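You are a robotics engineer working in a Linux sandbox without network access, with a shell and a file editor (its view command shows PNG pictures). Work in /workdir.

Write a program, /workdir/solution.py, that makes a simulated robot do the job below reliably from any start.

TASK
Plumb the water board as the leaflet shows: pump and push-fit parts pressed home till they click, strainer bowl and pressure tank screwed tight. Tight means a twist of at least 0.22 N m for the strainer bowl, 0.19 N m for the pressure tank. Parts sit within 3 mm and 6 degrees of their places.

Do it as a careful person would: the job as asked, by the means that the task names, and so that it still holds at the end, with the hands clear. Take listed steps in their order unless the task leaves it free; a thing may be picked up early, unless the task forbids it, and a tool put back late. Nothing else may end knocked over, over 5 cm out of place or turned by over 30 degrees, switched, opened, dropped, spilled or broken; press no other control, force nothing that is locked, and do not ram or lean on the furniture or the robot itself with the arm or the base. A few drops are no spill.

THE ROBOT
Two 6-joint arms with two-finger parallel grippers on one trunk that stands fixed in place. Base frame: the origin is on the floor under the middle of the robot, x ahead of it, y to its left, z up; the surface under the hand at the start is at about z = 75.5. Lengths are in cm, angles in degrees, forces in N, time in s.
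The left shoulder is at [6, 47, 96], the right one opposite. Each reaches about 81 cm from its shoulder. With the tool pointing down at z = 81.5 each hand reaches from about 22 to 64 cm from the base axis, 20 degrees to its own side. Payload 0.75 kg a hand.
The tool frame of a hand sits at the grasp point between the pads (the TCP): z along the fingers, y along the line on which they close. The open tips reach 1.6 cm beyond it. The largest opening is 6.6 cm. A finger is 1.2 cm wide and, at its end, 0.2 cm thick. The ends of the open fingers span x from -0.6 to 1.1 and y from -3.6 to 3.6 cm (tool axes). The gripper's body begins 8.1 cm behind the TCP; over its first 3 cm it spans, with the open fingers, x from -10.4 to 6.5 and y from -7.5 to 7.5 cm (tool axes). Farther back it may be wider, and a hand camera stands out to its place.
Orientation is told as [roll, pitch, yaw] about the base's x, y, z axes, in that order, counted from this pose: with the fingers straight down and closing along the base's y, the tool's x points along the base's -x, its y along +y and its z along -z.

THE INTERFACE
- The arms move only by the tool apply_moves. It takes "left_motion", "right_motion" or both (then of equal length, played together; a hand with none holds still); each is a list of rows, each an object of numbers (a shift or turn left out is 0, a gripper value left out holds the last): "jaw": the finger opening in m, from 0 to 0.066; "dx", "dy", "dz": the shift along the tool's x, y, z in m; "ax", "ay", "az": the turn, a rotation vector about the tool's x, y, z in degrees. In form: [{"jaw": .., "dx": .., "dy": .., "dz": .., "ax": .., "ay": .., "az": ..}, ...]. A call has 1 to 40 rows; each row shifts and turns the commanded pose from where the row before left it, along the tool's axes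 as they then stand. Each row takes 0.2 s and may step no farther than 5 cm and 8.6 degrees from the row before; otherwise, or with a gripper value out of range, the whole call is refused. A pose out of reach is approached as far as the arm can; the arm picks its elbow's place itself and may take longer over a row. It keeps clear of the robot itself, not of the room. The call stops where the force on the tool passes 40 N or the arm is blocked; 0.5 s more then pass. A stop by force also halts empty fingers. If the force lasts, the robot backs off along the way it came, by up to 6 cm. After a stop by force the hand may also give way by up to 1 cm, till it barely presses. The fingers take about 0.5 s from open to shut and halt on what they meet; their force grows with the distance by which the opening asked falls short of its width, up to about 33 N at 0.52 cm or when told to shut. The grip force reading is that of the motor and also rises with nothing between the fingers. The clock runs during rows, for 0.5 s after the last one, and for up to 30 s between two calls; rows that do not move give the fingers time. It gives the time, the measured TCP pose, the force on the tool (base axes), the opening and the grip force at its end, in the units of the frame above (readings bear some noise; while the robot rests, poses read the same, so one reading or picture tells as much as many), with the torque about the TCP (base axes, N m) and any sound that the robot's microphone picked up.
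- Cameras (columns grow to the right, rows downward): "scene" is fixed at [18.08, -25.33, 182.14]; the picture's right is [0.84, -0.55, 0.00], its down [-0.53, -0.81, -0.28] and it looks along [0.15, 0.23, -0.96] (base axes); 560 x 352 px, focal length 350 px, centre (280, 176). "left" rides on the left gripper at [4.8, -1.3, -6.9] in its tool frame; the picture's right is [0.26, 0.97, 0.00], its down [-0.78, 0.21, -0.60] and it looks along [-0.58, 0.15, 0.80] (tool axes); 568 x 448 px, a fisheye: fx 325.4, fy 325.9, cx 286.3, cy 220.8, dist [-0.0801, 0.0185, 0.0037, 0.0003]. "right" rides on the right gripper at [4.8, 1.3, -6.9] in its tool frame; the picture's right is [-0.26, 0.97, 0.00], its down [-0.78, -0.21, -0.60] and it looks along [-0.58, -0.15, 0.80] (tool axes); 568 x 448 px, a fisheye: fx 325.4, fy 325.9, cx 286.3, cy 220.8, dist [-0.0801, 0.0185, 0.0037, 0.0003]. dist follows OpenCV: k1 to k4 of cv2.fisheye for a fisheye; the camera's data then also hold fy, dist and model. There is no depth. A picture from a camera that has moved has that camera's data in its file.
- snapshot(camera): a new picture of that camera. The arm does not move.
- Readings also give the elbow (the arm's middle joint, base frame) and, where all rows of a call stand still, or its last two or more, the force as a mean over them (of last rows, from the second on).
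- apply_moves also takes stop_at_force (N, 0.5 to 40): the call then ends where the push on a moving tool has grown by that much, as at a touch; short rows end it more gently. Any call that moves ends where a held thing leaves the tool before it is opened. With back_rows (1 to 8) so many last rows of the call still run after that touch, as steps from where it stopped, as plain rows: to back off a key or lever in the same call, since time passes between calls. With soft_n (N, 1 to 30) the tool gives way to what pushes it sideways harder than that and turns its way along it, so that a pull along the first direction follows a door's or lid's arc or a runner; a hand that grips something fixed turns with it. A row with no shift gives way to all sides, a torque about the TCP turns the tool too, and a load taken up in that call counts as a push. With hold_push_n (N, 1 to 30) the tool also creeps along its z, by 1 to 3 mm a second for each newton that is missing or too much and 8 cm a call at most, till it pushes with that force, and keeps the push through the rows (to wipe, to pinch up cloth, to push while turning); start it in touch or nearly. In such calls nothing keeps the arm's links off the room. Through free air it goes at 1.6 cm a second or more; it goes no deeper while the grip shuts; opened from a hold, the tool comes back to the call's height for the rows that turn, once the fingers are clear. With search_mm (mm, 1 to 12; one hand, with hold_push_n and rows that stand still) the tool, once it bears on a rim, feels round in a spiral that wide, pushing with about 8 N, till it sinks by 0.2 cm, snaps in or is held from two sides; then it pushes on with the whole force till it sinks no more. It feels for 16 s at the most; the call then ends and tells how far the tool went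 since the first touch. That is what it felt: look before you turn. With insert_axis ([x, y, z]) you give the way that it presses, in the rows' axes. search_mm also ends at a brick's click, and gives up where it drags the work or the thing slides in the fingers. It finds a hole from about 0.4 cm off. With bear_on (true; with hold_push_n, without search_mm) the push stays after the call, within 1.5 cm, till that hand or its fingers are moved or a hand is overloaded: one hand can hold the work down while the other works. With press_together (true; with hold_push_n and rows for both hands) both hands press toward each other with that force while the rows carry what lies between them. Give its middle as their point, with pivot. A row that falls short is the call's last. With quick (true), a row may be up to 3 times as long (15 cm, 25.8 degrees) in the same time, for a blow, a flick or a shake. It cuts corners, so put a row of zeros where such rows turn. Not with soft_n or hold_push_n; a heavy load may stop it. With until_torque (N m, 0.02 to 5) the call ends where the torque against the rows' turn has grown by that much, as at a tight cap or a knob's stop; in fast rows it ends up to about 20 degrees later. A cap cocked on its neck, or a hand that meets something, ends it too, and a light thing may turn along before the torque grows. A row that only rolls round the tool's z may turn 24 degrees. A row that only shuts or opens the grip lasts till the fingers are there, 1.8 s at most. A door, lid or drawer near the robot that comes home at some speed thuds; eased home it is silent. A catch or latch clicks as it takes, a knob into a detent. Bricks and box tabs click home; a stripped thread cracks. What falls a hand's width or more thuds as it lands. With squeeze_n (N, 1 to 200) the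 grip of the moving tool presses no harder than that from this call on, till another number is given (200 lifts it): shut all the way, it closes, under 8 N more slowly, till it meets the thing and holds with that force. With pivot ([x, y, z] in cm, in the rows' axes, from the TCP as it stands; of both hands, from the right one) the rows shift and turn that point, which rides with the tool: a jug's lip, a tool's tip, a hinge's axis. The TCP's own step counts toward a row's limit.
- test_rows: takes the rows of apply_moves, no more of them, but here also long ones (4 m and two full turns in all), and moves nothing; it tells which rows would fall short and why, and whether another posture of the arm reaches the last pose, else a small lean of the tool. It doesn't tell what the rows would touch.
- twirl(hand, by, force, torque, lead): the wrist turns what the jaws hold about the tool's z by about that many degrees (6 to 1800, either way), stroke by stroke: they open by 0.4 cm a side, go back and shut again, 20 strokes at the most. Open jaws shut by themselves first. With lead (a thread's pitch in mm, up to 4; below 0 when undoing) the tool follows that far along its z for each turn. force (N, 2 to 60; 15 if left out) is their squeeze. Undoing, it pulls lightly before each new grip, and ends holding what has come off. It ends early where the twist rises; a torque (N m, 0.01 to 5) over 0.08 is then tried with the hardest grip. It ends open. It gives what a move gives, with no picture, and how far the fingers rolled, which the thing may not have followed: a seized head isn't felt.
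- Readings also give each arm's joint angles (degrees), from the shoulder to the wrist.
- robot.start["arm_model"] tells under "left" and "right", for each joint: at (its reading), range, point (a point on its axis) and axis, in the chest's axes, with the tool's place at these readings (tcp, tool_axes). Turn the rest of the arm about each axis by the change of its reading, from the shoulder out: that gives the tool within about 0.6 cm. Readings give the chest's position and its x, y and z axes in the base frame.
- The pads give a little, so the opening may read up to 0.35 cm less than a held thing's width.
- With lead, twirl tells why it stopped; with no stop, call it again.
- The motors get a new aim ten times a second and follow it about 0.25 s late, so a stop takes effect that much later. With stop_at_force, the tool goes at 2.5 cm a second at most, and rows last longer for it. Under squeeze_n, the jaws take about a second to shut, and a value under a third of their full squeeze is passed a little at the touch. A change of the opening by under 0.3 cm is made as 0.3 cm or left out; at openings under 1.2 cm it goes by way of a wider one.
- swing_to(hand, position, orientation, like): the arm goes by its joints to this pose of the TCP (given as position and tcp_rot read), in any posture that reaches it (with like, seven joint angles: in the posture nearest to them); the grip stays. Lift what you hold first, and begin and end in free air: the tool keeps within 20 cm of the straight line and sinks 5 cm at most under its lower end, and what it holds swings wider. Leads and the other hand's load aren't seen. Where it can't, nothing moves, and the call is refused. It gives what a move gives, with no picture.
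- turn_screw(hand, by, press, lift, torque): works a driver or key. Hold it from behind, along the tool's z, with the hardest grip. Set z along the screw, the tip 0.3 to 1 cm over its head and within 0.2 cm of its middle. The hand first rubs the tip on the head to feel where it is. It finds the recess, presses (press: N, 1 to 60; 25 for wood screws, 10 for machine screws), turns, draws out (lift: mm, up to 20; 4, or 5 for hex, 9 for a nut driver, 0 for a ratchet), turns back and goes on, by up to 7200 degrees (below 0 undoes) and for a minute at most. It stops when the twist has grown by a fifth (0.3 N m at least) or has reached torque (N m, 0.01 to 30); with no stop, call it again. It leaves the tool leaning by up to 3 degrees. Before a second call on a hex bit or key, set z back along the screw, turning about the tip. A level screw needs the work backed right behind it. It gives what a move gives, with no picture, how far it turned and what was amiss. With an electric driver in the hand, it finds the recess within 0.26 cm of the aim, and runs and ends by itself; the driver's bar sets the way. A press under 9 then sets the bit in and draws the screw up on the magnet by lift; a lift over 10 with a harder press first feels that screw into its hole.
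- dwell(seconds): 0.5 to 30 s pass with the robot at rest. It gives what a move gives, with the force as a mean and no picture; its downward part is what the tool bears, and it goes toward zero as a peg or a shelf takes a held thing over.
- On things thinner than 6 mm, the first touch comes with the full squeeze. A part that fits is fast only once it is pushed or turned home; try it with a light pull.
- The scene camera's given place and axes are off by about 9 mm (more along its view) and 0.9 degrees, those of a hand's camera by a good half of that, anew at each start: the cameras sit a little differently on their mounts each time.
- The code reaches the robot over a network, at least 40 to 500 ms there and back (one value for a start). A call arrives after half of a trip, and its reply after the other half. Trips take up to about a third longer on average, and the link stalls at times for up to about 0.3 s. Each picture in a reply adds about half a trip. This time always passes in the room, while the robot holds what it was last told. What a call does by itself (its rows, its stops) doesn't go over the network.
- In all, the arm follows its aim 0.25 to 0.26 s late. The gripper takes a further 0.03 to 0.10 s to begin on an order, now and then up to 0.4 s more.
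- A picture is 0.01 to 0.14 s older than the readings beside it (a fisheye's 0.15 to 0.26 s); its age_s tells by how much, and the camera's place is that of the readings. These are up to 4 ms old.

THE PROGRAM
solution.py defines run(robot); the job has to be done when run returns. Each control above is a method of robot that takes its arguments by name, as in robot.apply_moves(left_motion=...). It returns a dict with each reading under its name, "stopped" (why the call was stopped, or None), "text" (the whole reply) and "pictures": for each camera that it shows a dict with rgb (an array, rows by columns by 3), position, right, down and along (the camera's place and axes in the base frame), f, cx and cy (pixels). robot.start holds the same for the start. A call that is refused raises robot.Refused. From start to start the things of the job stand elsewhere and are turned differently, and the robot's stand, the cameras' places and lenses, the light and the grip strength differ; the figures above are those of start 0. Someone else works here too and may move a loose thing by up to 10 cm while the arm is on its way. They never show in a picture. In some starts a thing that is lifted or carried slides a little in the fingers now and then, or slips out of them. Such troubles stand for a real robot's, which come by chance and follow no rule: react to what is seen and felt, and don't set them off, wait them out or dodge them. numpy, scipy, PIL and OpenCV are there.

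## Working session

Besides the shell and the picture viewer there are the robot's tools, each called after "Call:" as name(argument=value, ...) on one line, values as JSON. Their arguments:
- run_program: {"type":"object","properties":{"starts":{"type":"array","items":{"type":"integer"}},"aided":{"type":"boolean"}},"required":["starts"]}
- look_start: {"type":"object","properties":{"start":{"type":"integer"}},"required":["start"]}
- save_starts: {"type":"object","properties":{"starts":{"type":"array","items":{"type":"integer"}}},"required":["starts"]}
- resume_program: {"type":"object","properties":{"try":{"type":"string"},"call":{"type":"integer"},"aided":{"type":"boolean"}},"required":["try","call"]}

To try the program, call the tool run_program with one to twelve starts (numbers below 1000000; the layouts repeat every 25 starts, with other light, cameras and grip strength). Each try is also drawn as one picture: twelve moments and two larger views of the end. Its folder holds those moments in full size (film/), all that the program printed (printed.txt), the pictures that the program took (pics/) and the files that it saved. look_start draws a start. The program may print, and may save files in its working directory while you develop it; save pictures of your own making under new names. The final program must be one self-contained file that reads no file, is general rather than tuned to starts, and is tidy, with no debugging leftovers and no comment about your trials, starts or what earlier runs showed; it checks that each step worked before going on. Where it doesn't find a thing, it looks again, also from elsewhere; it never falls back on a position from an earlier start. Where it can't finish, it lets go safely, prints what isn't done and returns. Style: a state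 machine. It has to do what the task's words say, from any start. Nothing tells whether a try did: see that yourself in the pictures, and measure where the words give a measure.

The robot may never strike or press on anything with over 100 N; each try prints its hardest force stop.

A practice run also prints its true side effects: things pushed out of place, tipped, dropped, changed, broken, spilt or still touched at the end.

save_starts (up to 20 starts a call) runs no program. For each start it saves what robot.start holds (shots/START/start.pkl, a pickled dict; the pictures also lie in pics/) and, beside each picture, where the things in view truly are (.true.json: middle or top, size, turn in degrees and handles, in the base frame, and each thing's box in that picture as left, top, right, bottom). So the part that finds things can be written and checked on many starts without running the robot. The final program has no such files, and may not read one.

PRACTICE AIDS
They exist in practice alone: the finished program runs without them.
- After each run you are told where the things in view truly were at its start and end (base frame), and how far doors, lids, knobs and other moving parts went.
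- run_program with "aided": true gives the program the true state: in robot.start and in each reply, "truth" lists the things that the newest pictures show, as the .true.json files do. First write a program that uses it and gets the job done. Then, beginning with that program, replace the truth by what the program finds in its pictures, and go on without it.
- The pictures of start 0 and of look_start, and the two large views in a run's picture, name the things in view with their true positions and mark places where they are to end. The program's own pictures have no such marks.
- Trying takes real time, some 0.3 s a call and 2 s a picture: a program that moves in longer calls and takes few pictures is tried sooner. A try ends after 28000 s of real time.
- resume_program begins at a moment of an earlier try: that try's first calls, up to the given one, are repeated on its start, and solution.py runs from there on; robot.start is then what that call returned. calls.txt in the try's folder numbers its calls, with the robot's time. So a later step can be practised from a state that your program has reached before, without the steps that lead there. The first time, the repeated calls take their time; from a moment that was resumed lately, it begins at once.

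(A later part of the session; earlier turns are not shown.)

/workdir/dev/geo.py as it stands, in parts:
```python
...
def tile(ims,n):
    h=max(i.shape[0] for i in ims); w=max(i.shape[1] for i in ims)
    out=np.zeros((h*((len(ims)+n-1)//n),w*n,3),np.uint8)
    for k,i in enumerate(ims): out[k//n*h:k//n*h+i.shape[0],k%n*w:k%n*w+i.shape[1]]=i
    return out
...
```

Call:
run_program(starts=[12,13,14,15,16,17,18,19,20,21,22,23], aided=true)

```text
start 12: the program ran to its end; ended at 286 s after 141 calls; force stops 0; side effects: water tank small is still touched; picture: runs/035_start12/film.png
truly, at the start (base frame, cm): sealing ring middle [42.8, 34.2, 77.2], turned -86.0 degrees; strainer screen middle [54.2, 50.9, 76.0], turned -127.0 degrees; water pump middle [31.1, -33.1, 77.2], turned -88.0 degrees; strainer bowl middle [35.5, 37.2, 78.6], turned -86.0 degrees; long link pipe middle [43.5, -32.5, 77.0], turned -90.0 degrees; short link pipe middle [60.0, -12.1, 75.0], turned 167.0 degrees; pressure tank middle [56.0, -27.7, 79.0], turned -153.0 degrees; pressure gauge middle [29.8, 8.4, 76.4], turned 127.0 degrees; blanking stop middle [56.9, 20.6, 74.9], turned 111.0 degrees; riser pipe middle [51.1, 29.1, 77.5], turned -86.0 degrees; riser pipe middle [50.4, 39.4, 77.5], turned -86.0 degrees; riser pipe middle [50.8, 34.3, 77.5], turned -86.0 degrees; blue-handled stop valve middle [58.1, 34.8, 79.0], turned -86.0 degrees; red-handled stop valve middle [58.5, 29.6, 79.0], turned -86.0 degrees; green-handled stop valve middle [57.8, 39.9, 79.0], turned -86.0 degrees; parts board middle [47.3, 34.0, 75.9], turned -86.0 degrees
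truly, at the end (base frame, cm): sealing ring middle [42.8, 34.2, 77.2], turned -86.0 degrees; strainer screen middle [54.2, 50.9, 76.0], turned -127.0 degrees; water pump middle [38.5, -3.3, 78.7], turned -90.0 degrees; strainer bowl middle [35.5, 37.2, 78.6], turned -86.0 degrees; long link pipe middle [43.5, -32.5, 77.0], turned -90.0 degrees; short link pipe middle [60.0, -12.1, 75.0], turned 167.0 degrees; pressure tank middle [50.5, -11.5, 85.3], turned -99.0 degrees; pressure gauge middle [29.8, 8.4, 76.4], turned 127.0 degrees; blanking stop middle [56.9, 20.6, 74.9], turned 111.0 degrees; blue-handled stop valve middle [58.1, 34.8, 79.0], turned -86.0 degrees; red-handled stop valve middle [58.5, 29.6, 79.0], turned -86.0 degrees; green-handled stop valve middle [57.8, 39.9, 79.0], turned -86.0 degrees; parts board middle [49.5, -32.5, 75.1], turned -90.0 degrees; leaflet middle [76.8, 4.4, 87.3], turned -86.0 degrees; parts board middle [47.3, 34.0, 75.9], turned -86.0 degrees

start 13: the program ran to its end; ended at 334 s after 170 calls; force stops 0; side effects: none; picture: runs/035_start13/film.png
truly, at the start (base frame, cm): sealing ring middle [43.0, 38.0, 77.2], turned -90.0 degrees; strainer screen middle [31.1, 16.7, 76.0], turned -34.0 degrees; water pump middle [33.8, -27.4, 77.2], turned 125.0 degrees; strainer bowl middle [36.0, 41.5, 78.6], turned -90.0 degrees; long link pipe middle [52.0, -33.5, 77.0], turned -77.0 degrees; short link pipe middle [62.7, -11.2, 76.6], turned 19.0 degrees; pressure tank middle [71.6, -32.7, 76.8], turned 7.0 degrees; pressure gauge middle [42.2, 52.3, 76.4], turned 134.0 degrees; blanking stop middle [71.1, 37.3, 74.9], turned 67.0 degrees; riser pipe middle [51.0, 32.3, 77.5], turned -90.0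 degrees; riser pipe middle [51.0, 42.7, 77.5], turned -90.0 degrees; riser pipe middle [51.0, 37.5, 77.5], turned -90.0 degrees; blue-handled stop valve middle [58.3, 37.5, 79.0], turned -90.0 degrees; red-handled stop valve middle [58.3, 32.3, 79.0], turned -90.0 degrees; green-handled stop valve middle [58.3, 42.7, 79.0], turned -90.0 degrees; parts board middle [47.5, 37.5, 75.9], turned -90.0 degrees
truly, at the end (base frame, cm): sealing ring middle [43.0, 38.0, 77.2], turned -90.0 degrees; strainer screen middle [31.1, 16.7, 76.0], turned -34.0 degrees; water pump middle [43.5, 1.7, 78.7], turned -90.0 degrees; strainer bowl middle [36.0, 41.5, 78.6], turned -90.0 degrees; long link pipe middle [51.9, -33.5, 77.0], turned -77.0 degrees; short link pipe middle [62.7, -11.2, 76.6], turned 19.0 degrees; pressure tank middle [55.5, -6.5, 85.3], turned -39.0 degrees; pressure gauge middle [42.2, 52.3, 76.4], turned 134.0 degrees; blanking stop middle [71.1, 37.3, 74.9], turned 67.0 degrees; riser pipe middle [51.0, 32.3, 77.5], turned -90.0 degrees; riser pipe middle [51.0, 42.7, 77.5], turned -90.0 degrees; riser pipe middle [51.0, 37.5, 77.5], turned -90.0 degrees; blue-handled stop valve middle [58.3, 37.5, 79.0], turned -90.0 degrees; red-handled stop valve middle [58.3, 32.3, 79.0], turned -90.0 degrees; green-handled stop valve middle [58.3, 42.7, 79.0], turned -90.0 degrees; parts board middle [57.7, -32.2, 75.1], turned -77.0 degrees

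start 14: the program ran to its end; ended at 120 s after 81 calls; force stops 7, the hardest at 40 N; side effects: water pump is still touched; picture: runs/035_start14/film.png
truly, at the start (base frame, cm): sealing ring middle [41.9, 36.3, 77.2], turned -88.0 degrees; strainer screen middle [31.5, 17.8, 76.0], turned -6.0 degrees; water pump middle [35.2, -34.1, 77.2], turned 146.0 degrees; strainer bowl middle [34.7, 39.5, 78.6], turned -88.0 degrees; long link pipe middle [52.9, -30.8, 77.0], turned -83.0 degrees; short link pipe middle [68.1, 10.4, 75.0], turned 171.0 degrees; pressure tank middle [72.4, -32.9, 76.8], turned -7.0 degrees; pressure gauge middle [31.6, 26.0, 76.4], turned -55.0 degrees; blanking stop middle [71.5, 31.5, 74.9], turned -119.0 degrees; riser pipe middle [50.1, 30.9, 77.5], turned -88.0 degrees; riser pipe middle [49.7, 41.2, 77.5], turned -88.0 degrees; riser pipe middle [49.9, 36.1, 77.5], turned -88.0 degrees; blue-handled stop valve middle [57.2, 36.3, 79.0], turned -88.0 degrees; red-handled stop valve middle [57.4, 31.1, 79.0], turned -88.0 degrees; green-handled stop valve middle [57.0, 41.5, 79.0], turned -88.0 degrees; parts board middle [46.4, 35.9, 75.9], turned -88.0 degrees
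truly, at the end (base frame, cm): sealing ring middle [41.9, 36.3, 77.2], turned -88.0 degrees; strainer screen middle [31.5, 17.8, 76.0], turned -6.0 degrees; water pump middle [54.1, -7.7, 83.2], turned -60.0 degrees; strainer bowl middle [34.7, 39.5, 78.6], turned -88.0 degrees; long link pipe middle [52.9, -30.8, 77.0], turned -83.0 degrees; short link pipe middle [68.1, 10.4, 75.0], turned 171.0 degrees; pressure tank middle [72.4, -32.9, 76.8], turned -7.0 degrees; pressure gauge middle [31.6, 26.0, 76.4], turned -55.0 degrees; blanking stop middle [71.5, 31.5, 74.9], turned -119.0 degrees; riser pipe middle [50.1, 30.9, 77.5], turned -88.0 degrees; riser pipe middle [49.7, 41.2, 77.5], turned -88.0 degrees; riser pipe middle [49.9, 36.1, 77.5], turned -88.0 degrees; blue-handled stop valve middle [57.2, 36.3, 79.0], turned -88.0 degrees; red-handled stop valve middle [57.4, 31.1, 79.0], turned -88.0 degrees; green-handled stop valve middle [57.0, 41.5, 79.0], turned -88.0 degrees; parts board middle [58.9, -30.1, 75.1], turned -83.0 degrees

start 15: the program ran to its end; ended at 30 s after 21 calls; force stops 0; side effects: none; picture: runs/035_start15/film.png
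truly, at the start (base frame, cm): sealing ring middle [43.6, 33.2, 77.2], turned -88.0 degrees; strainer screen middle [30.3, -13.9, 76.0], turned -129.0 degrees; water pump middle [35.6, -36.1, 77.2], turned -83.0 degrees; strainer bowl middle [36.5, 36.5, 78.6], turned -88.0 degrees; long link pipe middle [50.4, -39.1, 77.0], turned -72.0 degrees; short link pipe middle [66.6, -18.8, 75.0], turned -115.0 degrees; pressure tank middle [71.1, -38.6, 76.8], turned -7.0 degrees; pressure gauge middle [65.7, 15.4, 76.4], turned -69.0 degrees; blanking stop middle [76.0, 42.0, 74.9], turned 165.0 degrees; riser pipe middle [51.8, 27.7, 77.5], turned -88.0 degrees; riser pipe middle [51.5, 38.1, 77.5], turned -88.0 degrees; riser pipe middle [51.6, 32.9, 77.5], turned -88.0 degrees; blue-handled stop valve middle [59.0, 33.1, 79.0], turned -88.0 degrees; red-handled stop valve middle [59.1, 27.9, 79.0], turned -88.0 degrees; green-handled stop valve middle [58.8, 38.3, 79.0], turned -88.0 degrees; parts board middle [48.1, 32.8, 75.9], turned -88.0 degrees
truly, at the end (base frame, cm): sealing ring middle [44.2, 33.1, 77.2], turned -94.0 degrees; strainer screen middle [30.3, -13.9, 76.0], turned -129.0 degrees; water pump middle [35.6, -36.1, 77.2], turned -83.0 degrees; strainer bowl middle [36.5, 36.5, 78.6], turned -88.0 degrees; long link pipe middle [50.4, -39.1, 77.0], turned -72.0 degrees; short link pipe middle [66.6, -18.8, 75.0], turned -115.0 degrees; pressure tank middle [71.1, -38.6, 76.8], turned -7.0 degrees; pressure gauge middle [65.7, 15.4, 76.4], turned -69.0 degrees; blanking stop middle [76.0, 42.0, 74.9], turned 165.0 degrees; riser pipe middle [51.8, 27.7, 77.5], turned -88.0 degrees; riser pipe middle [51.5, 38.1, 77.5], turned -88.0 degrees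; riser pipe middle [51.6, 32.9, 77.5], turned -88.0 degrees; blue-handled stop valve middle [59.0, 33.1, 79.0], turned -88.0 degrees; red-handled stop valve middle [59.1, 27.9, 79.0], turned -88.0 degrees; green-handled stop valve middle [58.8, 38.3, 79.0], turned -88.0 degrees; parts board middle [48.1, 32.8, 75.9], turned -88.0 degrees

start 16: the program ran to its end; ended at 426 s after 284 calls; force stops 0; side effects: none; picture: runs/035_start16/film.png
truly, at the start (base frame, cm): sealing ring middle [49.1, 37.8, 77.2], turned -93.0 degrees; strainer screen middle [32.8, 37.6, 76.0], turned 178.0 degrees; water pump middle [38.7, -31.5, 77.2], turned -83.0 degrees; strainer bowl middle [42.3, 41.6, 78.6], turned -93.0 degrees; long link pipe middle [67.7, -12.4, 75.0], turned 93.0 degrees; short link pipe middle [59.7, -31.6, 77.0], turned -84.0 degrees; pressure tank middle [71.7, -40.1, 76.8], turned -29.0 degrees; pressure gauge middle [31.9, 12.1, 76.4], turned -28.0 degrees; blanking stop middle [37.1, 24.0, 74.9], turned 11.0 degrees; riser pipe middle [56.8, 31.6, 77.5], turned -93.0 degrees; riser pipe middle [57.3, 42.0, 77.5], turned -93.0 degrees; riser pipe middle [57.1, 36.8, 77.5], turned -93.0 degrees; blue-handled stop valve middle [64.4, 36.5, 79.0], turned -93.0 degrees; red-handled stop valve middle [64.1, 31.3, 79.0], turned -93.0 degrees; green-handled stop valve middle [64.7, 41.7, 79.0], turned -93.0 degrees; parts board middle [53.6, 37.0, 75.9], turned -93.0 degrees
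truly, at the end (base frame, cm): sealing ring middle [49.1, 37.8, 77.2], turned -93.0 degrees; strainer screen middle [32.8, 37.6, 76.0], turned 178.0 degrees; water pump middle [43.5, -3.3, 78.7], turned -90.0 degrees; strainer bowl middle [42.3, 41.6, 78.6], turned -93.0 degrees; long link pipe middle [67.7, -12.4, 75.0], turned 93.0 degrees; short link pipe middle [59.7, -31.6, 77.0], turned -83.0 degrees; pressure tank middle [55.5, -11.5, 85.3], turned -29.0 degrees; pressure gauge middle [31.9, 12.1, 76.4], turned -28.0 degrees; blanking stop middle [37.1, 24.0, 74.9], turned 11.0 degrees; riser pipe middle [56.8, 31.6, 77.5], turned -93.0 degrees; riser pipe middle [57.3, 42.0, 77.5], turned -93.0 degrees; riser pipe middle [57.1, 36.8, 77.5], turned -93.0 degrees; blue-handled stop valve middle [64.4, 36.5, 79.0], turned -93.0 degrees; red-handled stop valve middle [64.1, 31.3, 79.0], turned -93.0 degrees; green-handled stop valve middle [64.7, 41.7, 79.0], turned -93.0 degrees; parts board middle [56.9, -36.4, 75.1], turned -84.0 degrees

start 17: the program ran to its end; ended at 30 s after 22 calls; force stops 0; side effects: none; picture: runs/035_start17/film.png
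truly, at the start (base frame, cm): sealing ring middle [45.2, 32.5, 77.2], turned -92.0 degrees; strainer screen middle [69.0, 12.7, 76.0], turned 162.0 degrees; water pump middle [40.7, -36.7, 77.2], turned -94.0 degrees; strainer bowl middle [38.3, 36.2, 78.6], turned -92.0 degrees; long link pipe middle [40.1, -21.6, 75.0], turned -31.0 degrees; short link pipe middle [70.8, -16.0, 75.0], turned 9.0 degrees; pressure tank middle [77.6, -34.3, 76.8], turned 15.0 degrees; pressure gauge middle [51.1, 45.3, 76.4], turned 164.0 degrees; blanking stop middle [36.8, 14.1, 74.9], turned -69.0 degrees; riser pipe middle [53.0, 26.5, 77.5], turned -92.0 degrees; riser pipe middle [53.3, 36.9, 77.5], turned -92.0 degrees; riser pipe middle [53.2, 31.7, 77.5], turned -92.0 degrees; blue-handled stop valve middle [60.5, 31.5, 79.0], turned -92.0 degrees; red-handled stop valve middle [60.4, 26.3, 79.0], turned -92.0 degrees; green-handled stop valve middle [60.7, 36.7, 79.0], turned -92.0 degrees; parts board middle [49.7, 31.8, 75.9], turned -92.0 degrees
truly, at the end (base frame, cm): sealing ring middle [45.0, 32.7, 77.2], turned -94.0 degrees; strainer screen middle [69.0, 12.7, 76.0], turned 162.0 degrees; water pump middle [40.7, -36.7, 77.2], turned -94.0 degrees; strainer bowl middle [38.3, 36.2, 78.6], turned -92.0 degrees; long link pipe middle [40.1, -21.6, 75.0], turned -31.0 degrees; short link pipe middle [70.8, -16.0, 75.0], turned 9.0 degrees; pressure tank middle [77.6, -34.3, 76.8], turned 15.0 degrees; pressure gauge middle [51.1, 45.3, 76.4], turned 164.0 degrees; blanking stop middle [36.8, 14.1, 74.9], turned -69.0 degrees; riser pipe middle [53.0, 26.5, 77.5], turned -92.0 degrees; riser pipe middle [53.3, 36.9, 77.5], turned -92.0 degrees; riser pipe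 middle [53.2, 31.7, 77.5], turned -92.0 degrees; blue-handled stop valve middle [60.5, 31.5, 79.0], turned -92.0 degrees; red-handled stop valve middle [60.4, 26.3, 79.0], turned -92.0 degrees; green-handled stop valve middle [60.7, 36.7, 79.0], turned -92.0 degrees; parts board middle [49.7, 31.8, 75.9], turned -92.0 degrees

start 18: the program ran to its end; ended at 33 s after 24 calls; force stops 0; side effects: none; picture: runs/035_start18/film.png
truly, at the start (base frame, cm): sealing ring middle [42.4, 18.4, 77.2], turned -88.0 degrees; strainer screen middle [59.6, 30.5, 76.0], turned 145.0 degrees; water pump middle [35.5, -44.5, 77.2], turned -83.0 degrees; strainer bowl middle [35.3, 21.7, 78.6], turned -88.0 degrees; long link pipe middle [47.7, -47.7, 77.0], turned -94.0 degrees; short link pipe middle [69.0, -42.9, 75.0], turned 32.0 degrees; pressure tank middle [72.6, -25.9, 76.8], turned 175.0 degrees; pressure gauge middle [41.9, 33.3, 76.4], turned -71.0 degrees; blanking stop middle [70.8, 17.1, 74.9], turned 68.0 degrees; riser pipe middle [50.6, 13.0, 77.5], turned -88.0 degrees; riser pipe middle [50.2, 23.4, 77.5], turned -88.0 degrees; riser pipe middle [50.4, 18.2, 77.5], turned -88.0 degrees; blue-handled stop valve middle [57.8, 18.5, 79.0], turned -88.0 degrees; red-handled stop valve middle [58.0, 13.3, 79.0], turned -88.0 degrees; green-handled stop valve middle [57.6, 23.7, 79.0], turned -88.0 degrees; parts board middle [46.9, 18.1, 75.9], turned -88.0 degrees
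truly, at the end (base frame, cm): sealing ring middle [42.9, 17.8, 77.2], turned -81.0 degrees; strainer screen middle [59.6, 30.5, 76.0], turned 145.0 degrees; water pump middle [35.5, -44.5, 77.2], turned -83.0 degrees; strainer bowl middle [35.3, 21.7, 78.6], turned -88.0 degrees; long link pipe middle [47.7, -47.7, 77.0], turned -94.0 degrees; short link pipe middle [69.0, -42.9, 75.0], turned 32.0 degrees; pressure tank middle [72.6, -25.9, 76.8], turned 175.0 degrees; pressure gauge middle [41.9, 33.3, 76.4], turned -71.0 degrees; blanking stop middle [70.8, 17.1, 74.9], turned 68.0 degrees; riser pipe middle [50.6, 13.0, 77.5], turned -88.0 degrees; riser pipe middle [50.2, 23.4, 77.5], turned -88.0 degrees; riser pipe middle [50.4, 18.2, 77.5], turned -88.0 degrees; blue-handled stop valve middle [57.8, 18.5, 79.0], turned -88.0 degrees; red-handled stop valve middle [58.0, 13.3, 79.0], turned -88.0 degrees; green-handled stop valve middle [57.6, 23.7, 79.0], turned -88.0 degrees; parts board middle [46.9, 18.1, 75.9], turned -88.0 degrees

start 19: the program ran to its end; ended at 29 s after 21 calls; force stops 0; side effects: none; picture: runs/035_start19/film.png
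truly, at the start (base frame, cm): sealing ring middle [44.4, 37.1, 77.2], turned -91.0 degrees; strainer screen middle [57.9, 54.6, 76.0], turned 132.0 degrees; water pump middle [42.4, -31.8, 77.2], turned 95.0 degrees; strainer bowl middle [37.5, 40.7, 78.6], turned -91.0 degrees; long link pipe middle [54.4, -30.2, 77.0], turned -88.0 degrees; short link pipe middle [58.2, -15.8, 76.6], turned 117.0 degrees; pressure tank middle [74.7, -31.9, 77.1], turned -60.0 degrees; pressure gauge middle [29.3, 12.9, 76.4], turned -43.0 degrees; blanking stop middle [29.2, 29.4, 74.9], turned -43.0 degrees; riser pipe middle [52.2, 31.2, 77.5], turned -91.0 degrees; riser pipe middle [52.5, 41.6, 77.5], turned -91.0 degrees; riser pipe middle [52.4, 36.4, 77.5], turned -91.0 degrees; blue-handled stop valve middle [59.7, 36.2, 79.0], turned -91.0 degrees; red-handled stop valve middle [59.6, 31.0, 79.0], turned -91.0 degrees; green-handled stop valve middle [59.8, 41.4, 79.0], turned -91.0 degrees; parts board middle [48.9, 36.5, 75.9], turned -91.0 degrees
truly, at the end (base frame, cm): sealing ring middle [44.3, 37.4, 77.2], turned -87.0 degrees; strainer screen middle [57.9, 54.6, 76.0], turned 132.0 degrees; water pump middle [42.4, -31.8, 77.2], turned 95.0 degrees; strainer bowl middle [37.5, 40.7, 78.6], turned -91.0 degrees; long link pipe middle [54.4, -30.2, 77.0], turned -88.0 degrees; short link pipe middle [58.2, -15.8, 76.6], turned 117.0 degrees; pressure tank middle [74.7, -31.9, 77.1], turned -60.0 degrees; pressure gauge middle [29.3, 12.9, 76.4], turned -43.0 degrees; blanking stop middle [29.2, 29.4, 74.9], turned -43.0 degrees; riser pipe middle [52.5, 41.6, 77.5], turned -91.0 degrees; riser pipe middle [52.4, 36.4, 77.5], turned -91.0 degrees; blue-handled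 stop valve middle [59.7, 36.2, 79.0], turned -91.0 degrees; red-handled stop valve middle [59.6, 31.0, 79.0], turned -91.0 degrees; green-handled stop valve middle [59.8, 41.4, 79.0], turned -91.0 degrees; parts board middle [48.9, 36.5, 75.9], turned -91.0 degrees; leaflet middle [79.7, 10.6, 87.3], turned -81.0 degrees

start 20: the program ran to its end; ended at 142 s after 262 calls; force stops 0; side effects: none; picture: runs/035_start20/film.png
truly, at the start (base frame, cm): sealing ring middle [43.0, 38.0, 77.2], turned -90.0 degrees; strainer screen middle [40.8, 53.7, 76.0], turned -140.0 degrees; water pump middle [37.0, -27.9, 77.2], turned -68.0 degrees; strainer bowl middle [36.0, 41.5, 78.6], turned -90.0 degrees; long link pipe middle [51.9, -32.8, 77.0], turned -78.0 degrees; short link pipe middle [66.1, -11.4, 75.0], turned 152.0 degrees; pressure tank middle [72.0, -35.2, 76.8], turned 1.0 degrees; pressure gauge middle [60.6, 50.4, 76.4], turned 171.0 degrees; blanking stop middle [31.4, 15.5, 74.9], turned -16.0 degrees; riser pipe middle [51.0, 32.3, 77.5], turned -90.0 degrees; riser pipe middle [51.0, 42.7, 77.5], turned -90.0 degrees; riser pipe middle [51.0, 37.5, 77.5], turned -90.0 degrees; blue-handled stop valve middle [58.3, 37.5, 79.0], turned -90.0 degrees; red-handled stop valve middle [58.3, 32.3, 79.0], turned -90.0 degrees; green-handled stop valve middle [58.3, 42.7, 79.0], turned -90.0 degrees; parts board middle [47.5, 37.5, 75.9], turned -90.0 degrees
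truly, at the end (base frame, cm): sealing ring middle [43.0, 38.0, 77.2], turned -90.0 degrees; strainer screen middle [40.8, 53.7, 76.0], turned -140.0 degrees; water pump middle [37.0, -27.9, 77.2], turned -68.0 degrees; strainer bowl middle [36.0, 41.5, 78.6], turned -90.0 degrees; long link pipe middle [51.9, -32.8, 77.0], turned -78.0 degrees; short link pipe middle [66.1, -11.4, 75.0], turned 152.0 degrees; pressure tank middle [72.0, -35.2, 76.8], turned 1.0 degrees; pressure gauge middle [60.6, 50.4, 76.4], turned 171.0 degrees; blanking stop middle [31.4, 15.5, 74.9], turned -16.0 degrees; riser pipe middle [51.0, 32.3, 77.5], turned -90.0 degrees; riser pipe middle [51.0, 42.7, 77.5], turned -90.0 degrees; riser pipe middle [51.0, 37.5, 77.5], turned -90.0 degrees; blue-handled stop valve middle [58.3, 37.5, 79.0], turned -90.0 degrees; red-handled stop valve middle [58.3, 32.3, 79.0], turned -90.0 degrees; green-handled stop valve middle [58.3, 42.7, 79.0], turned -90.0 degrees; parts board middle [47.5, 37.5, 75.9], turned -90.0 degrees

start 21: the program crashed; ended at 15 s after 12 calls; force stops 0; side effects: water board a is still touched; picture: runs/035_start21/film.png
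truly, at the start (base frame, cm): sealing ring middle [41.4, 17.8, 77.2], turned -85.0 degrees; strainer screen middle [70.8, -19.1, 76.0], turned 80.0 degrees; water pump middle [36.5, -48.3, 77.2], turned -90.0 degrees; strainer bowl middle [34.2, 20.7, 78.6], turned -85.0 degrees; long link pipe middle [51.0, -51.8, 77.0], turned -80.0 degrees; short link pipe middle [59.3, -45.8, 77.0], turned -80.0 degrees; pressure tank middle [71.1, -36.4, 76.8], turned 151.0 degrees; pressure gauge middle [68.1, 6.9, 76.4], turned -28.0 degrees; blanking stop middle [60.8, 31.7, 74.9], turned 49.0 degrees; riser pipe middle [49.9, 12.8, 77.5], turned -85.0 degrees; riser pipe middle [49.0, 23.2, 77.5], turned -85.0 degrees; riser pipe middle [49.4, 18.0, 77.5], turned -85.0 degrees; blue-handled stop valve middle [56.8, 18.6, 79.0], turned -85.0 degrees; red-handled stop valve middle [57.2, 13.4, 79.0], turned -85.0 degrees; green-handled stop valve middle [56.3, 23.8, 79.0], turned -85.0 degrees; parts board middle [45.9, 17.7, 75.9], turned -85.0 degrees
truly, at the end (base frame, cm): sealing ring middle [41.4, 17.8, 77.2], turned -85.0 degrees; strainer screen middle [70.8, -19.1, 76.0], turned 80.0 degrees; water pump middle [36.5, -48.3, 77.2], turned -90.0 degrees; strainer bowl middle [34.2, 20.7, 78.6], turned -85.0 degrees; long link pipe middle [51.0, -51.8, 77.0], turned -80.0 degrees; short link pipe middle [59.3, -45.8, 77.0], turned -80.0 degrees; pressure tank middle [71.1, -36.4, 76.8], turned 151.0 degrees; pressure gauge middle [68.1, 6.9, 76.4], turned -28.0 degrees; blanking stop middle [60.8, 31.7, 74.9], turned 49.0 degrees; riser pipe middle [49.9, 12.8, 77.5], turned -85.0 degrees; riser pipe middle [49.0, 23.2, 77.5], turned -85.0 degrees; riser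 pipe middle [49.4, 18.0, 77.5], turned -85.0 degrees; blue-handled stop valve middle [56.8, 18.6, 79.0], turned -85.0 degrees; red-handled stop valve middle [57.2, 13.4, 79.0], turned -85.0 degrees; green-handled stop valve middle [56.3, 23.8, 79.0], turned -85.0 degrees; parts board middle [46.0, 17.7, 75.9], turned -85.0 degrees
Traceback (most recent call last):
  File "/workdir/dev/exp.py", line 63, in run
    if s in (15,17,18,19,21): return ring(job,(15,17,18,19,21).index(s))
                                     ~~~~^^^^^^^^^^^^^^^^^^^^^^^^^^^^^^^
  File "/workdir/dev/exp.py", line 19, in ring
    job.take(arm,g,h)
    ~~~~~~~~^^^^^^^^^
  File "/workdir/src/70_job.py", line 142, in take
    raise Lost(f'the fingers met something at the {part.name}')
S.Lost: the fingers met something at the ring

start 22: the program ran to its end; ended at 124 s after 70 calls; force stops 5, the hardest at 40 N; side effects: water pump is still touched; water pump does not stay where it was left; picture: runs/035_start22/film.png
truly, at the start (base frame, cm): sealing ring middle [43.0, 38.0, 77.2], turned -90.0 degrees; strainer screen middle [64.3, 21.9, 76.0], turned -146.0 degrees; water pump middle [35.4, -31.7, 77.2], turned 174.0 degrees; strainer bowl middle [36.0, 41.5, 78.6], turned -90.0 degrees; long link pipe middle [35.9, -17.1, 75.0], turned -28.0 degrees; short link pipe middle [64.9, -15.1, 75.0], turned 26.0 degrees; pressure tank middle [67.2, -29.8, 76.8], turned -5.0 degrees; pressure gauge middle [39.1, 54.2, 76.4], turned -74.0 degrees; blanking stop middle [62.8, 16.1, 74.9], turned -39.0 degrees; riser pipe middle [51.0, 32.3, 77.5], turned -90.0 degrees; riser pipe middle [51.0, 42.7, 77.5], turned -90.0 degrees; riser pipe middle [51.0, 37.5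, 77.5], turned -90.0 degrees; blue-handled stop valve middle [58.3, 37.5, 79.0], turned -90.0 degrees; red-handled stop valve middle [58.3, 32.3, 79.0], turned -90.0 degrees; green-handled stop valve middle [58.3, 42.7, 79.0], turned -90.0 degrees; parts board middle [47.5, 37.5, 75.9], turned -90.0 degrees
truly, at the end (base frame, cm): sealing ring middle [43.0, 38.0, 77.2], turned -90.0 degrees; strainer screen middle [64.3, 21.9, 76.0], turned -146.0 degrees; water pump middle [54.6, -6.6, 86.6], turned -80.0 degrees; strainer bowl middle [36.0, 41.5, 78.6], turned -90.0 degrees; long link pipe middle [35.9, -17.1, 75.0], turned -28.0 degrees; short link pipe middle [64.9, -15.1, 75.0], turned 26.0 degrees; pressure tank middle [67.2, -29.8, 76.8], turned -5.0 degrees; pressure gauge middle [39.1, 54.2, 76.4], turned -74.0 degrees; blanking stop middle [62.8, 16.1, 74.9], turned -39.0 degrees; riser pipe middle [51.0, 32.3, 77.5], turned -90.0 degrees; riser pipe middle [51.0, 42.7, 77.5], turned -90.0 degrees; riser pipe middle [51.0, 37.5, 77.5], turned -90.0 degrees; blue-handled stop valve middle [58.3, 37.5, 79.0], turned -90.0 degrees; red-handled stop valve middle [58.3, 32.3, 79.0], turned -90.0 degrees; green-handled stop valve middle [58.3, 42.7, 79.0], turned -90.0 degrees; parts board middle [54.5, -27.5, 75.1], turned -90.0 degrees

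start 23: the program ran to its end; ended at 382 s after 219 calls; force stops 0; side effects: none; picture: runs/035_start23/film.png
truly, at the start (base frame, cm): sealing ring middle [48.0, 33.0, 77.2], turned -90.0 degrees; strainer screen middle [48.7, 44.8, 76.0], turned -31.0 degrees; water pump middle [37.8, -33.0, 77.2], turned 90.0 degrees; strainer bowl middle [41.0, 36.5, 78.6], turned -90.0 degrees; long link pipe middle [52.5, -34.4, 77.0], turned -87.0 degrees; short link pipe middle [69.2, -18.5, 75.0], turned 147.0 degrees; pressure tank middle [62.7, -37.8, 81.9], turned -87.0 degrees; pressure gauge middle [41.4, 50.2, 76.4], turned 175.0 degrees; blanking stop middle [57.4, 22.1, 74.9], turned -141.0 degrees; riser pipe middle [56.0, 27.3, 77.5], turned -90.0 degrees; riser pipe middle [56.0, 37.7, 77.5], turned -90.0 degrees; riser pipe middle [56.0, 32.5, 77.5], turned -90.0 degrees; blue-handled stop valve middle [63.3, 32.5, 79.0], turned -90.0 degrees; red-handled stop valve middle [63.3, 27.3, 79.0], turned -90.0 degrees; green-handled stop valve middle [63.3, 37.7, 79.0], turned -90.0 degrees; parts board middle [58.5, -34.1, 75.1], turned -87.0 degrees
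truly, at the end (base frame, cm): sealing ring middle [48.0, 33.0, 77.2], turned -90.0 degrees; strainer screen middle [48.7, 44.8, 76.0], turned -31.0 degrees; water pump middle [48.5, -3.3, 78.7], turned -90.0 degrees; strainer bowl middle [41.0, 36.5, 78.6], turned -90.0 degrees; long link pipe middle [52.5, -34.4, 77.0], turned -87.0 degrees; short link pipe middle [69.2, -18.5, 75.0], turned 147.0 degrees; pressure tank middle [60.5, -11.5, 85.3], turned -77.0 degrees; pressure gauge middle [41.4, 50.2, 76.4], turned 175.0 degrees; blanking stop middle [57.4, 22.1, 74.9], turned -141.0 degrees; riser pipe middle [56.0, 27.3, 77.5], turned -90.0 degrees; riser pipe middle [56.0, 37.7, 77.5], turned -90.0 degrees; riser pipe middle [56.0, 32.5, 77.5], turned -90.0 degrees; blue-handled stop valve middle [63.3, 32.5, 79.0], turned -90.0 degrees; red-handled stop valve middle [63.3, 27.3, 79.0], turned -90.0 degrees; green-handled stop valve middle [63.3, 37.7, 79.0], turned -90.0 degrees; parts board middle [58.5, -34.1, 75.1], turned -87.0 degrees
```

```bash
cd /workdir && for s in 15 17 18 19; do echo == $s; grep -E "shot|TROUBLE|take" runs/035_start$s/log.txt | cut -c1-200; tail -12 runs/035_start$s/moves.txt | cut -c1-200; done; python3 - <<'E'
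import sys; sys.path.insert(0,'dev')
from geo import *
ims=[cv2.imread(f'runs/035_start{s}/r{k}.png')[60:330,130:440] for s in (15,17,18,19) for k in (0,2,3,5)]
cv2.imwrite('tmp/a.png',tile(ims,4))
E
```

```text
== 15
1000 take left handle=Handle(middle=(0, 0, 0.2), axis=array([0., 0., 1.]), diameter=5.0, bite=0.7, cost=0, use=0, slide=0, slant=(-4, 4), play=1.4) at=[43.21 33.22 77.20] tilt=0.11
1011 shot r0 4.90 [([43.7, 33.2, 77.2], 1, -88.0)] z=77.88
1013 shot r1 4.90 [([43.8, 33.2, 77.2], 1, -88.0)] z=77.87
1014 TROUBLE the left arm stopped in row 10 (left hand): the held thing left the tool; the co 
1015 shot r2 4.86 [([44.0, 33.2, 77.8], 1, -89.0)] z=78.65
1016 TROUBLE the left arm stopped in row 7 (left hand): the held thing left the tool; the com 
1017 shot r3 4.83 [([44.2, 33.2, 77.8], 1, -89.0)] z=78.88
1018 TROUBLE the left arm stopped in row 8 (left hand): the held thing left the tool; the com 
1019 shot r4 4.79 [([44.2, 33.1, 77.8], 1, -89.0)] z=79.18
1020 TROUBLE the left arm stopped in row 9 (left hand): the held thing left the tool; the com 
1021 shot r5 4.62 [([44.2, 33.1, 77.2], 0, -94.0)] z=79.87
1001 left 6 t2.4 [43.91, 32.69, 84.29] F[2.7, -1.3, 4.0] T[0.06, 0.39, 0.09] w6.6 g0.0 None {"left joints allow a turn about the tool's z of": [170.0, -170.0]}
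1004 left 7 t6.2 [43.9, 32.73, 80.96] F[2.9, -1.4, 5.3] T[0.12, 0.35, 0.01] w6.6 g0.1 None {"left joints allow a turn about the tool's z of": [170.0, -170.0]}
1006 left 2 t7.9 [43.88, 32.8, 80.35] F[-7.5, 2.7, 2.9] T[0.07, 0.42, 0.07] w6.6 g0.0 None {"left joints allow a turn about the tool's z of": [170.0, -170.0]}
1007 left 4 t9.5 [43.98, 32.75, 79.37] F[1.7, -1.9, 5.1] T[0.2, 0.33, -0.03] w6.6 g0.0 None {"left joints allow a turn about the tool's z of": [170.0, -170.0]}
1008 left 3 t10.9 [43.92, 32.75, 78.42] F[3.4, -1.2, 5.5] T[0.21, 0.36, -0.02] w6.6 g0.0 None {"left joints allow a turn about the tool's z of": [170.0, -170.0]}
1009 left 2 t12.1 [43.94, 32.75, 77.81] F[-8.2, 4.6, 4.1] T[0.13, 0.38, 0.04] w6.6 g0.1 None {"left joints allow a turn about the tool's z of": [170.0, -170.0]}
1010 left 2 t13.5 [44.04, 32.74, 77.82] F[-5.0, 2.5, 3.8] T[0.13, 0.35, 0.05] w4.9 g12.7 None {"left joints allow a turn about the tool's z of": [170.0, -170.0]}
1012 left 10 t16.7 [44.09, 32.71, 77.82] F[-4.8, 2.1, 3.9] T[0.04, 0.25, 0.04] w4.9 g13.2 None {"left joints allow a turn about the tool's z of": [170.0, -170.0]}
1014 left 10 t20.6 [44.37, 32.7, 78.64] F[0.5, -0.2, -1.2] T[-0.12, -0.13, 0.02] w4.86 g12.4 stopped in row 10 (left hand): the held thing left the tool; the commanded pose is now the measured one {"l
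1016 left 12 t23.3 [44.46, 32.66, 78.84] F[0.3, 0.5, -1.0] T[-0.15, -0.21, 0.08] w4.83 g11.3 stopped in row 7 (left hand): the held thing left the tool; the commanded pose is now the measured one {"le
1018 left 13 t26.3 [44.56, 32.65, 79.16] F[0.0, -0.7, -0.5] T[-0.05, 0.0, 0.09] w4.79 g9.2 stopped in row 8 (left hand): the held thing left the tool; the commanded pose is now the measured one {"left
1020 left 23 t29.7 [44.83, 32.58, 79.84] F[-0.3, -0.1, -0.8] T[-0.11, -0.22, 0.03] w4.62 g0.0 stopped in row 9 (left hand): the held thing left the tool; the commanded pose is now the measured one {"l
== 17
1000 take left handle=Handle(middle=(0, 0, 0.2), axis=array([0., 0., 1.]), diameter=5.0, bite=0.7, cost=0, use=0, slide=0, slant=(-4, 4), play=1.4) at=[45.36 32.18 77.20] tilt=0.09
1012 shot r0 4.88 [([45.2, 32.4, 77.2], 0, -92.0)] z=77.90
1014 shot r1 4.88 [([45.2, 32.4, 77.2], 0, -92.0)] z=77.90
1016 shot r2 4.88 [([45.1, 32.5, 77.6], 0, -92.0)] z=78.25
1018 shot r3 4.76 [([45.1, 32.6, 77.8], 1, -92.0)] z=78.72
1020 shot r4 4.80 [([45.1, 32.6, 77.8], 1, -93.0)] z=79.20
1021 TROUBLE the left arm stopped in row 6 (left hand): the held thing left the tool; the com 
1022 shot r5 2.44 [([45.0, 32.7, 77.2], 0, -94.0)] z=80.29
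1004 left 7 t6.1 [45.79, 32.05, 80.89] F[2.3, -1.5, 5.3] T[0.07, 0.33, 0.06] w6.6 g0.1 None {"left joints allow a turn about the tool's z of": [170.0, -170.0]}
1006 left 2 t7.6 [45.69, 32.05, 80.47] F[2.2, -2.0, 5.5] T[0.2, 0.28, 0.0] w6.6 g0.0 None {"left joints allow a turn about the tool's z of": [170.0, -170.0]}
1007 left 3 t8.9 [45.68, 32.19, 79.56] F[2.9, -2.4, 5.1] T[0.07, 0.35, 0.1] w6.6 g0.0 None {"left joints allow a turn about the tool's z of": [170.0, -170.0]}
1008 left 3 t10.2 [45.72, 32.17, 78.74] F[3.7, -0.5, 5.0] T[0.08, 0.33, 0.04] w6.6 g0.1 None {"left joints allow a turn about the tool's z of": [170.0, -170.0]}
1009 left 3 t11.6 [45.64, 32.19, 77.85] F[3.2, -0.3, 5.2] T[0.08, 0.31, 0.03] w6.6 g0.0 None {"left joints allow a turn about the tool's z of": [170.0, -170.0]}
1010 left 5 t14.5 [45.52, 32.07, 77.73] F[-4.8, 1.9, 3.7] T[-0.19, -0.34, 0.0] w4.88 g4.1 None {"left joints allow a turn about the tool's z of": [170.0, -170.0]}
1011 left 5 t16.1 [45.52, 32.07, 77.73] F[-4.8, 1.4, 3.8] T[-0.18, -0.32, -0.03] w4.88 g3.6 None {"left joints allow a turn about the tool's z of": [170.0, -170.0]}
1013 left 10 t19.1 [45.52, 32.07, 77.72] F[-2.8, 1.5, 5.5] T[-0.21, -0.27, -0.05] w4.88 g4.2 None {"left joints allow a turn about the tool's z of": [170.0, -170.0]}
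1015 left 12 t22.6 [45.43, 32.14, 78.07] F[-0.5, 0.6, -8.0] T[-0.18, -0.32, 0.03] w4.88 g4.1 None {"left joints allow a turn about the tool's z of": [170.0, -170.0]}
1017 left 2 t24.7 [45.43, 32.23, 78.53] F[4.3, -0.6, -6.3] T[0.02, 0.22, 0.07] w4.76 g5.7 None {"left joints allow a turn about the tool's z of": [170.0, -170.0]}
1019 left 2 t26.6 [45.46, 32.2, 79.03] F[1.2, -0.7, -7.6] T[-0.16, -0.14, 0.09] w4.8 g5.5 None {"left joints allow a turn about the tool's z of": [170.0, -170.0]}
1021 left 14 t29.8 [45.42, 32.32, 80.11] F[3.4, 0.1, -0.6] T[0.09, 0.32, 0.01] w2.44 g0.0 stopped in row 6 (left hand): the held thing left the tool; the commanded pose is now the measured one {"left 
== 18
1000 take left handle=Handle(middle=(0, 0, 0.2), axis=array([0., 0., 1.]), diameter=5.0, bite=0.7, cost=0, use=0, slide=0, slant=(-4, 4), play=1.4) at=[42.98 17.88 77.21] tilt=0.14
1014 shot r0 4.93 [([42.4, 18.4, 77.2], 0, -88.0)] z=78.11
1016 shot r1 4.93 [([42.4, 18.4, 77.2], 0, -88.0)] z=78.11
1018 shot r2 4.78 [([42.5, 18.3, 77.8], 0, -88.0)] z=78.87
1020 shot r3 4.32 [([42.5, 18.2, 77.8], 0, -88.0)] z=79.54
1021 TROUBLE the left arm stopped in row 3 (left hand): the held thing left the tool; the com 
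1022 shot r4 3.53 [([42.9, 17.8, 77.2], 19, -81.0)] z=80.10
1024 shot r5 0.00 [([42.9, 17.8, 77.2], 19, -81.0)] z=84.07
1007 left 1 t9.5 [42.38, 18.88, 79.99] F[-9.0, 8.0, 0.4] T[-0.15, -0.28, -0.04] w6.6 g0.0 None {"left joints allow a turn about the tool's z of": [170.0, -170.0]}
1008 left 1 t10.3 [42.42, 18.82, 80.1] F[-10.4, 8.6, 0.1] T[-0.17, -0.3, -0.06] w6.6 g0.1 None {"left joints allow a turn about the tool's z of": [170.0, -170.0]}
1009 left 1 t11.2 [42.44, 18.8, 80.12] F[-10.7, 7.5, 0.6] T[-0.11, -0.25, -0.07] w6.6 g0.0 None {"left joints allow a turn about the tool's z of": [170.0, -170.0]}
1010 left 4 t12.6 [42.83, 18.59, 79.29] F[-8.5, 5.5, 3.9] T[0.18, 0.34, 0.06] w6.6 g0.0 None {"left joints allow a turn about the tool's z of": [170.0, -170.0]}
1011 left 4 t14.0 [42.92, 18.51, 78.58] F[3.9, -1.4, 5.0] T[0.3, 0.21, 0.01] w6.6 g0.1 None {"left joints allow a turn about the tool's z of": [170.0, -170.0]}
1012 left 2 t15.1 [42.84, 18.54, 77.75] F[-0.4, 2.1, 5.1] T[0.21, 0.23, 0.06] w6.6 g0.1 None {"left joints allow a turn about the tool's z of": [170.0, -170.0]}
1013 left 2 t17.3 [42.78, 18.49, 77.68] F[1.5, -2.2, 6.0] T[0.29, 0.2, -0.02] w4.93 g8.8 None {"left joints allow a turn about the tool's z of": [170.0, -170.0]}
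1015 left 10 t20.2 [42.78, 18.49, 77.68] F[1.1, -0.9, 7.0] T[0.28, 0.17, -0.04] w4.93 g9.1 None {"left joints allow a turn about the tool's z of": [170.0, -170.0]}
1017 left 12 t23.6 [42.92, 18.31, 78.4] F[2.8, -1.0, -7.5] T[-0.13, -0.08, 0.01] w4.78 g12.7 None {"left joints allow a turn about the tool's z of": [170.0, -170.0]}
1019 left 4 t25.4 [42.96, 18.32, 79.04] F[-1.5, 2.1, -8.0] T[-0.23, -0.23, -0.03] w4.32 g14.6 None {"left joints allow a turn about the tool's z of": [170.0, -170.0]}
1021 left 3 t27.0 [43.06, 18.17, 79.64] F[-4.7, 4.6, -0.1] T[-0.15, -0.27, -0.05] w3.53 g0.1 stopped in row 3 (left hand): the held thing left the tool; the commanded pose is now the measured one {"le
1023 left 25 t32.9 [43.29, 17.94, 83.58] F[-3.4, 0.9, -7.5] T[-0.17, -0.3, 0.0] w0.0 g2.0 None {"left joints allow a turn about the tool's z of": [170.0, -170.0]}
== 19
1000 take left handle=Handle(middle=(0, 0, 0.2), axis=array([0., 0., 1.]), diameter=5.0, bite=0.7, cost=0, use=0, slide=0, slant=(-4, 4), play=1.4) at=[44.83 36.89 77.20] tilt=0.06
1011 shot r0 4.84 [([44.4, 37.1, 77.2], 0, -91.0)] z=77.95
1013 shot r1 4.84 [([44.4, 37.1, 77.2], 0, -91.0)] z=77.95
1015 shot r2 4.84 [([44.4, 37.3, 77.8], 0, -91.0)] z=78.49
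1017 shot r3 3.86 [([44.4, 37.3, 77.8], 1, -89.0)] z=79.12
1018 TROUBLE the left arm stopped in row 3 (left hand): the held thing left the tool; the com 
1019 shot r4 0.00 [([44.3, 37.4, 77.2], 0, -87.0)] z=79.81
1021 shot r5 0.00 [([44.3, 37.4, 77.2], 0, -87.0)] z=83.48
1001 left 7 t2.5 [44.83, 37.1, 84.33] F[2.0, -0.3, 4.8] T[0.04, 0.29, 0.0] w6.59 g0.0 None {"left joints allow a turn about the tool's z of": [170.0, -170.0]}
1004 left 7 t5.8 [44.7, 37.05, 81.03] F[3.5, 0.1, 5.3] T[0.03, 0.29, 0.01] w6.59 g0.1 None {"left joints allow a turn about the tool's z of": [170.0, -170.0]}
1006 left 2 t7.2 [44.7, 37.05, 80.47] F[3.0, -2.0, 4.8] T[0.04, 0.27, 0.03] w6.59 g0.0 None {"left joints allow a turn about the tool's z of": [170.0, -170.0]}
1007 left 3 t8.5 [44.73, 37.04, 79.52] F[1.9, -2.7, 4.5] T[0.02, 0.27, 0.01] w6.59 g0.1 None {"left joints allow a turn about the tool's z of": [170.0, -170.0]}
1008 left 3 t9.8 [44.7, 37.07, 78.64] F[3.0, -1.1, 4.8] T[0.03, 0.25, 0.07] w6.59 g0.1 None {"left joints allow a turn about the tool's z of": [170.0, -170.0]}
1009 left 2 t10.8 [44.71, 37.07, 77.98] F[2.9, -1.4, 4.5] T[0.06, 0.31, 0.07] w6.59 g0.0 None {"left joints allow a turn about the tool's z of": [170.0, -170.0]}
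1010 left 2 t12.6 [44.71, 37.08, 77.94] F[-3.2, -0.1, 6.0] T[-0.05, -0.23, -0.08] w4.84 g32.9 None {"left joints allow a turn about the tool's z of": [170.0, -170.0]}
1012 left 10 t15.6 [44.71, 37.08, 77.94] F[-2.0, 0.6, 5.8] T[-0.05, -0.21, -0.04] w4.84 g33.2 None {"left joints allow a turn about the tool's z of": [170.0, -170.0]}
1014 left 12 t18.9 [44.68, 37.28, 78.49] F[-2.4, 0.3, -7.3] T[-0.02, -0.26, -0.02] w4.84 g32.5 None {"left joints allow a turn about the tool's z of": [170.0, -170.0]}
1016 left 3 t21.0 [44.62, 37.32, 79.09] F[-2.8, -0.4, -6.9] T[-0.03, -0.28, 0.01] w3.86 g25.3 None {"left joints allow a turn about the tool's z of": [170.0, -170.0]}
1018 left 3 t23.0 [44.7, 37.31, 79.77] F[-0.5, 0.5, 0.5] T[-0.09, -0.02, 0.02] w0.0 g22.2 stopped in row 3 (left hand): the held thing left the tool; the commanded pose is now the measured one {"left 
1020 left 23 t28.6 [44.89, 37.26, 83.45] F[-2.4, 0.9, -7.9] T[-0.13, -0.24, 0.05] w0.0 g22.6 None {"left joints allow a turn about the tool's z of": [170.0, -170.0]}
```

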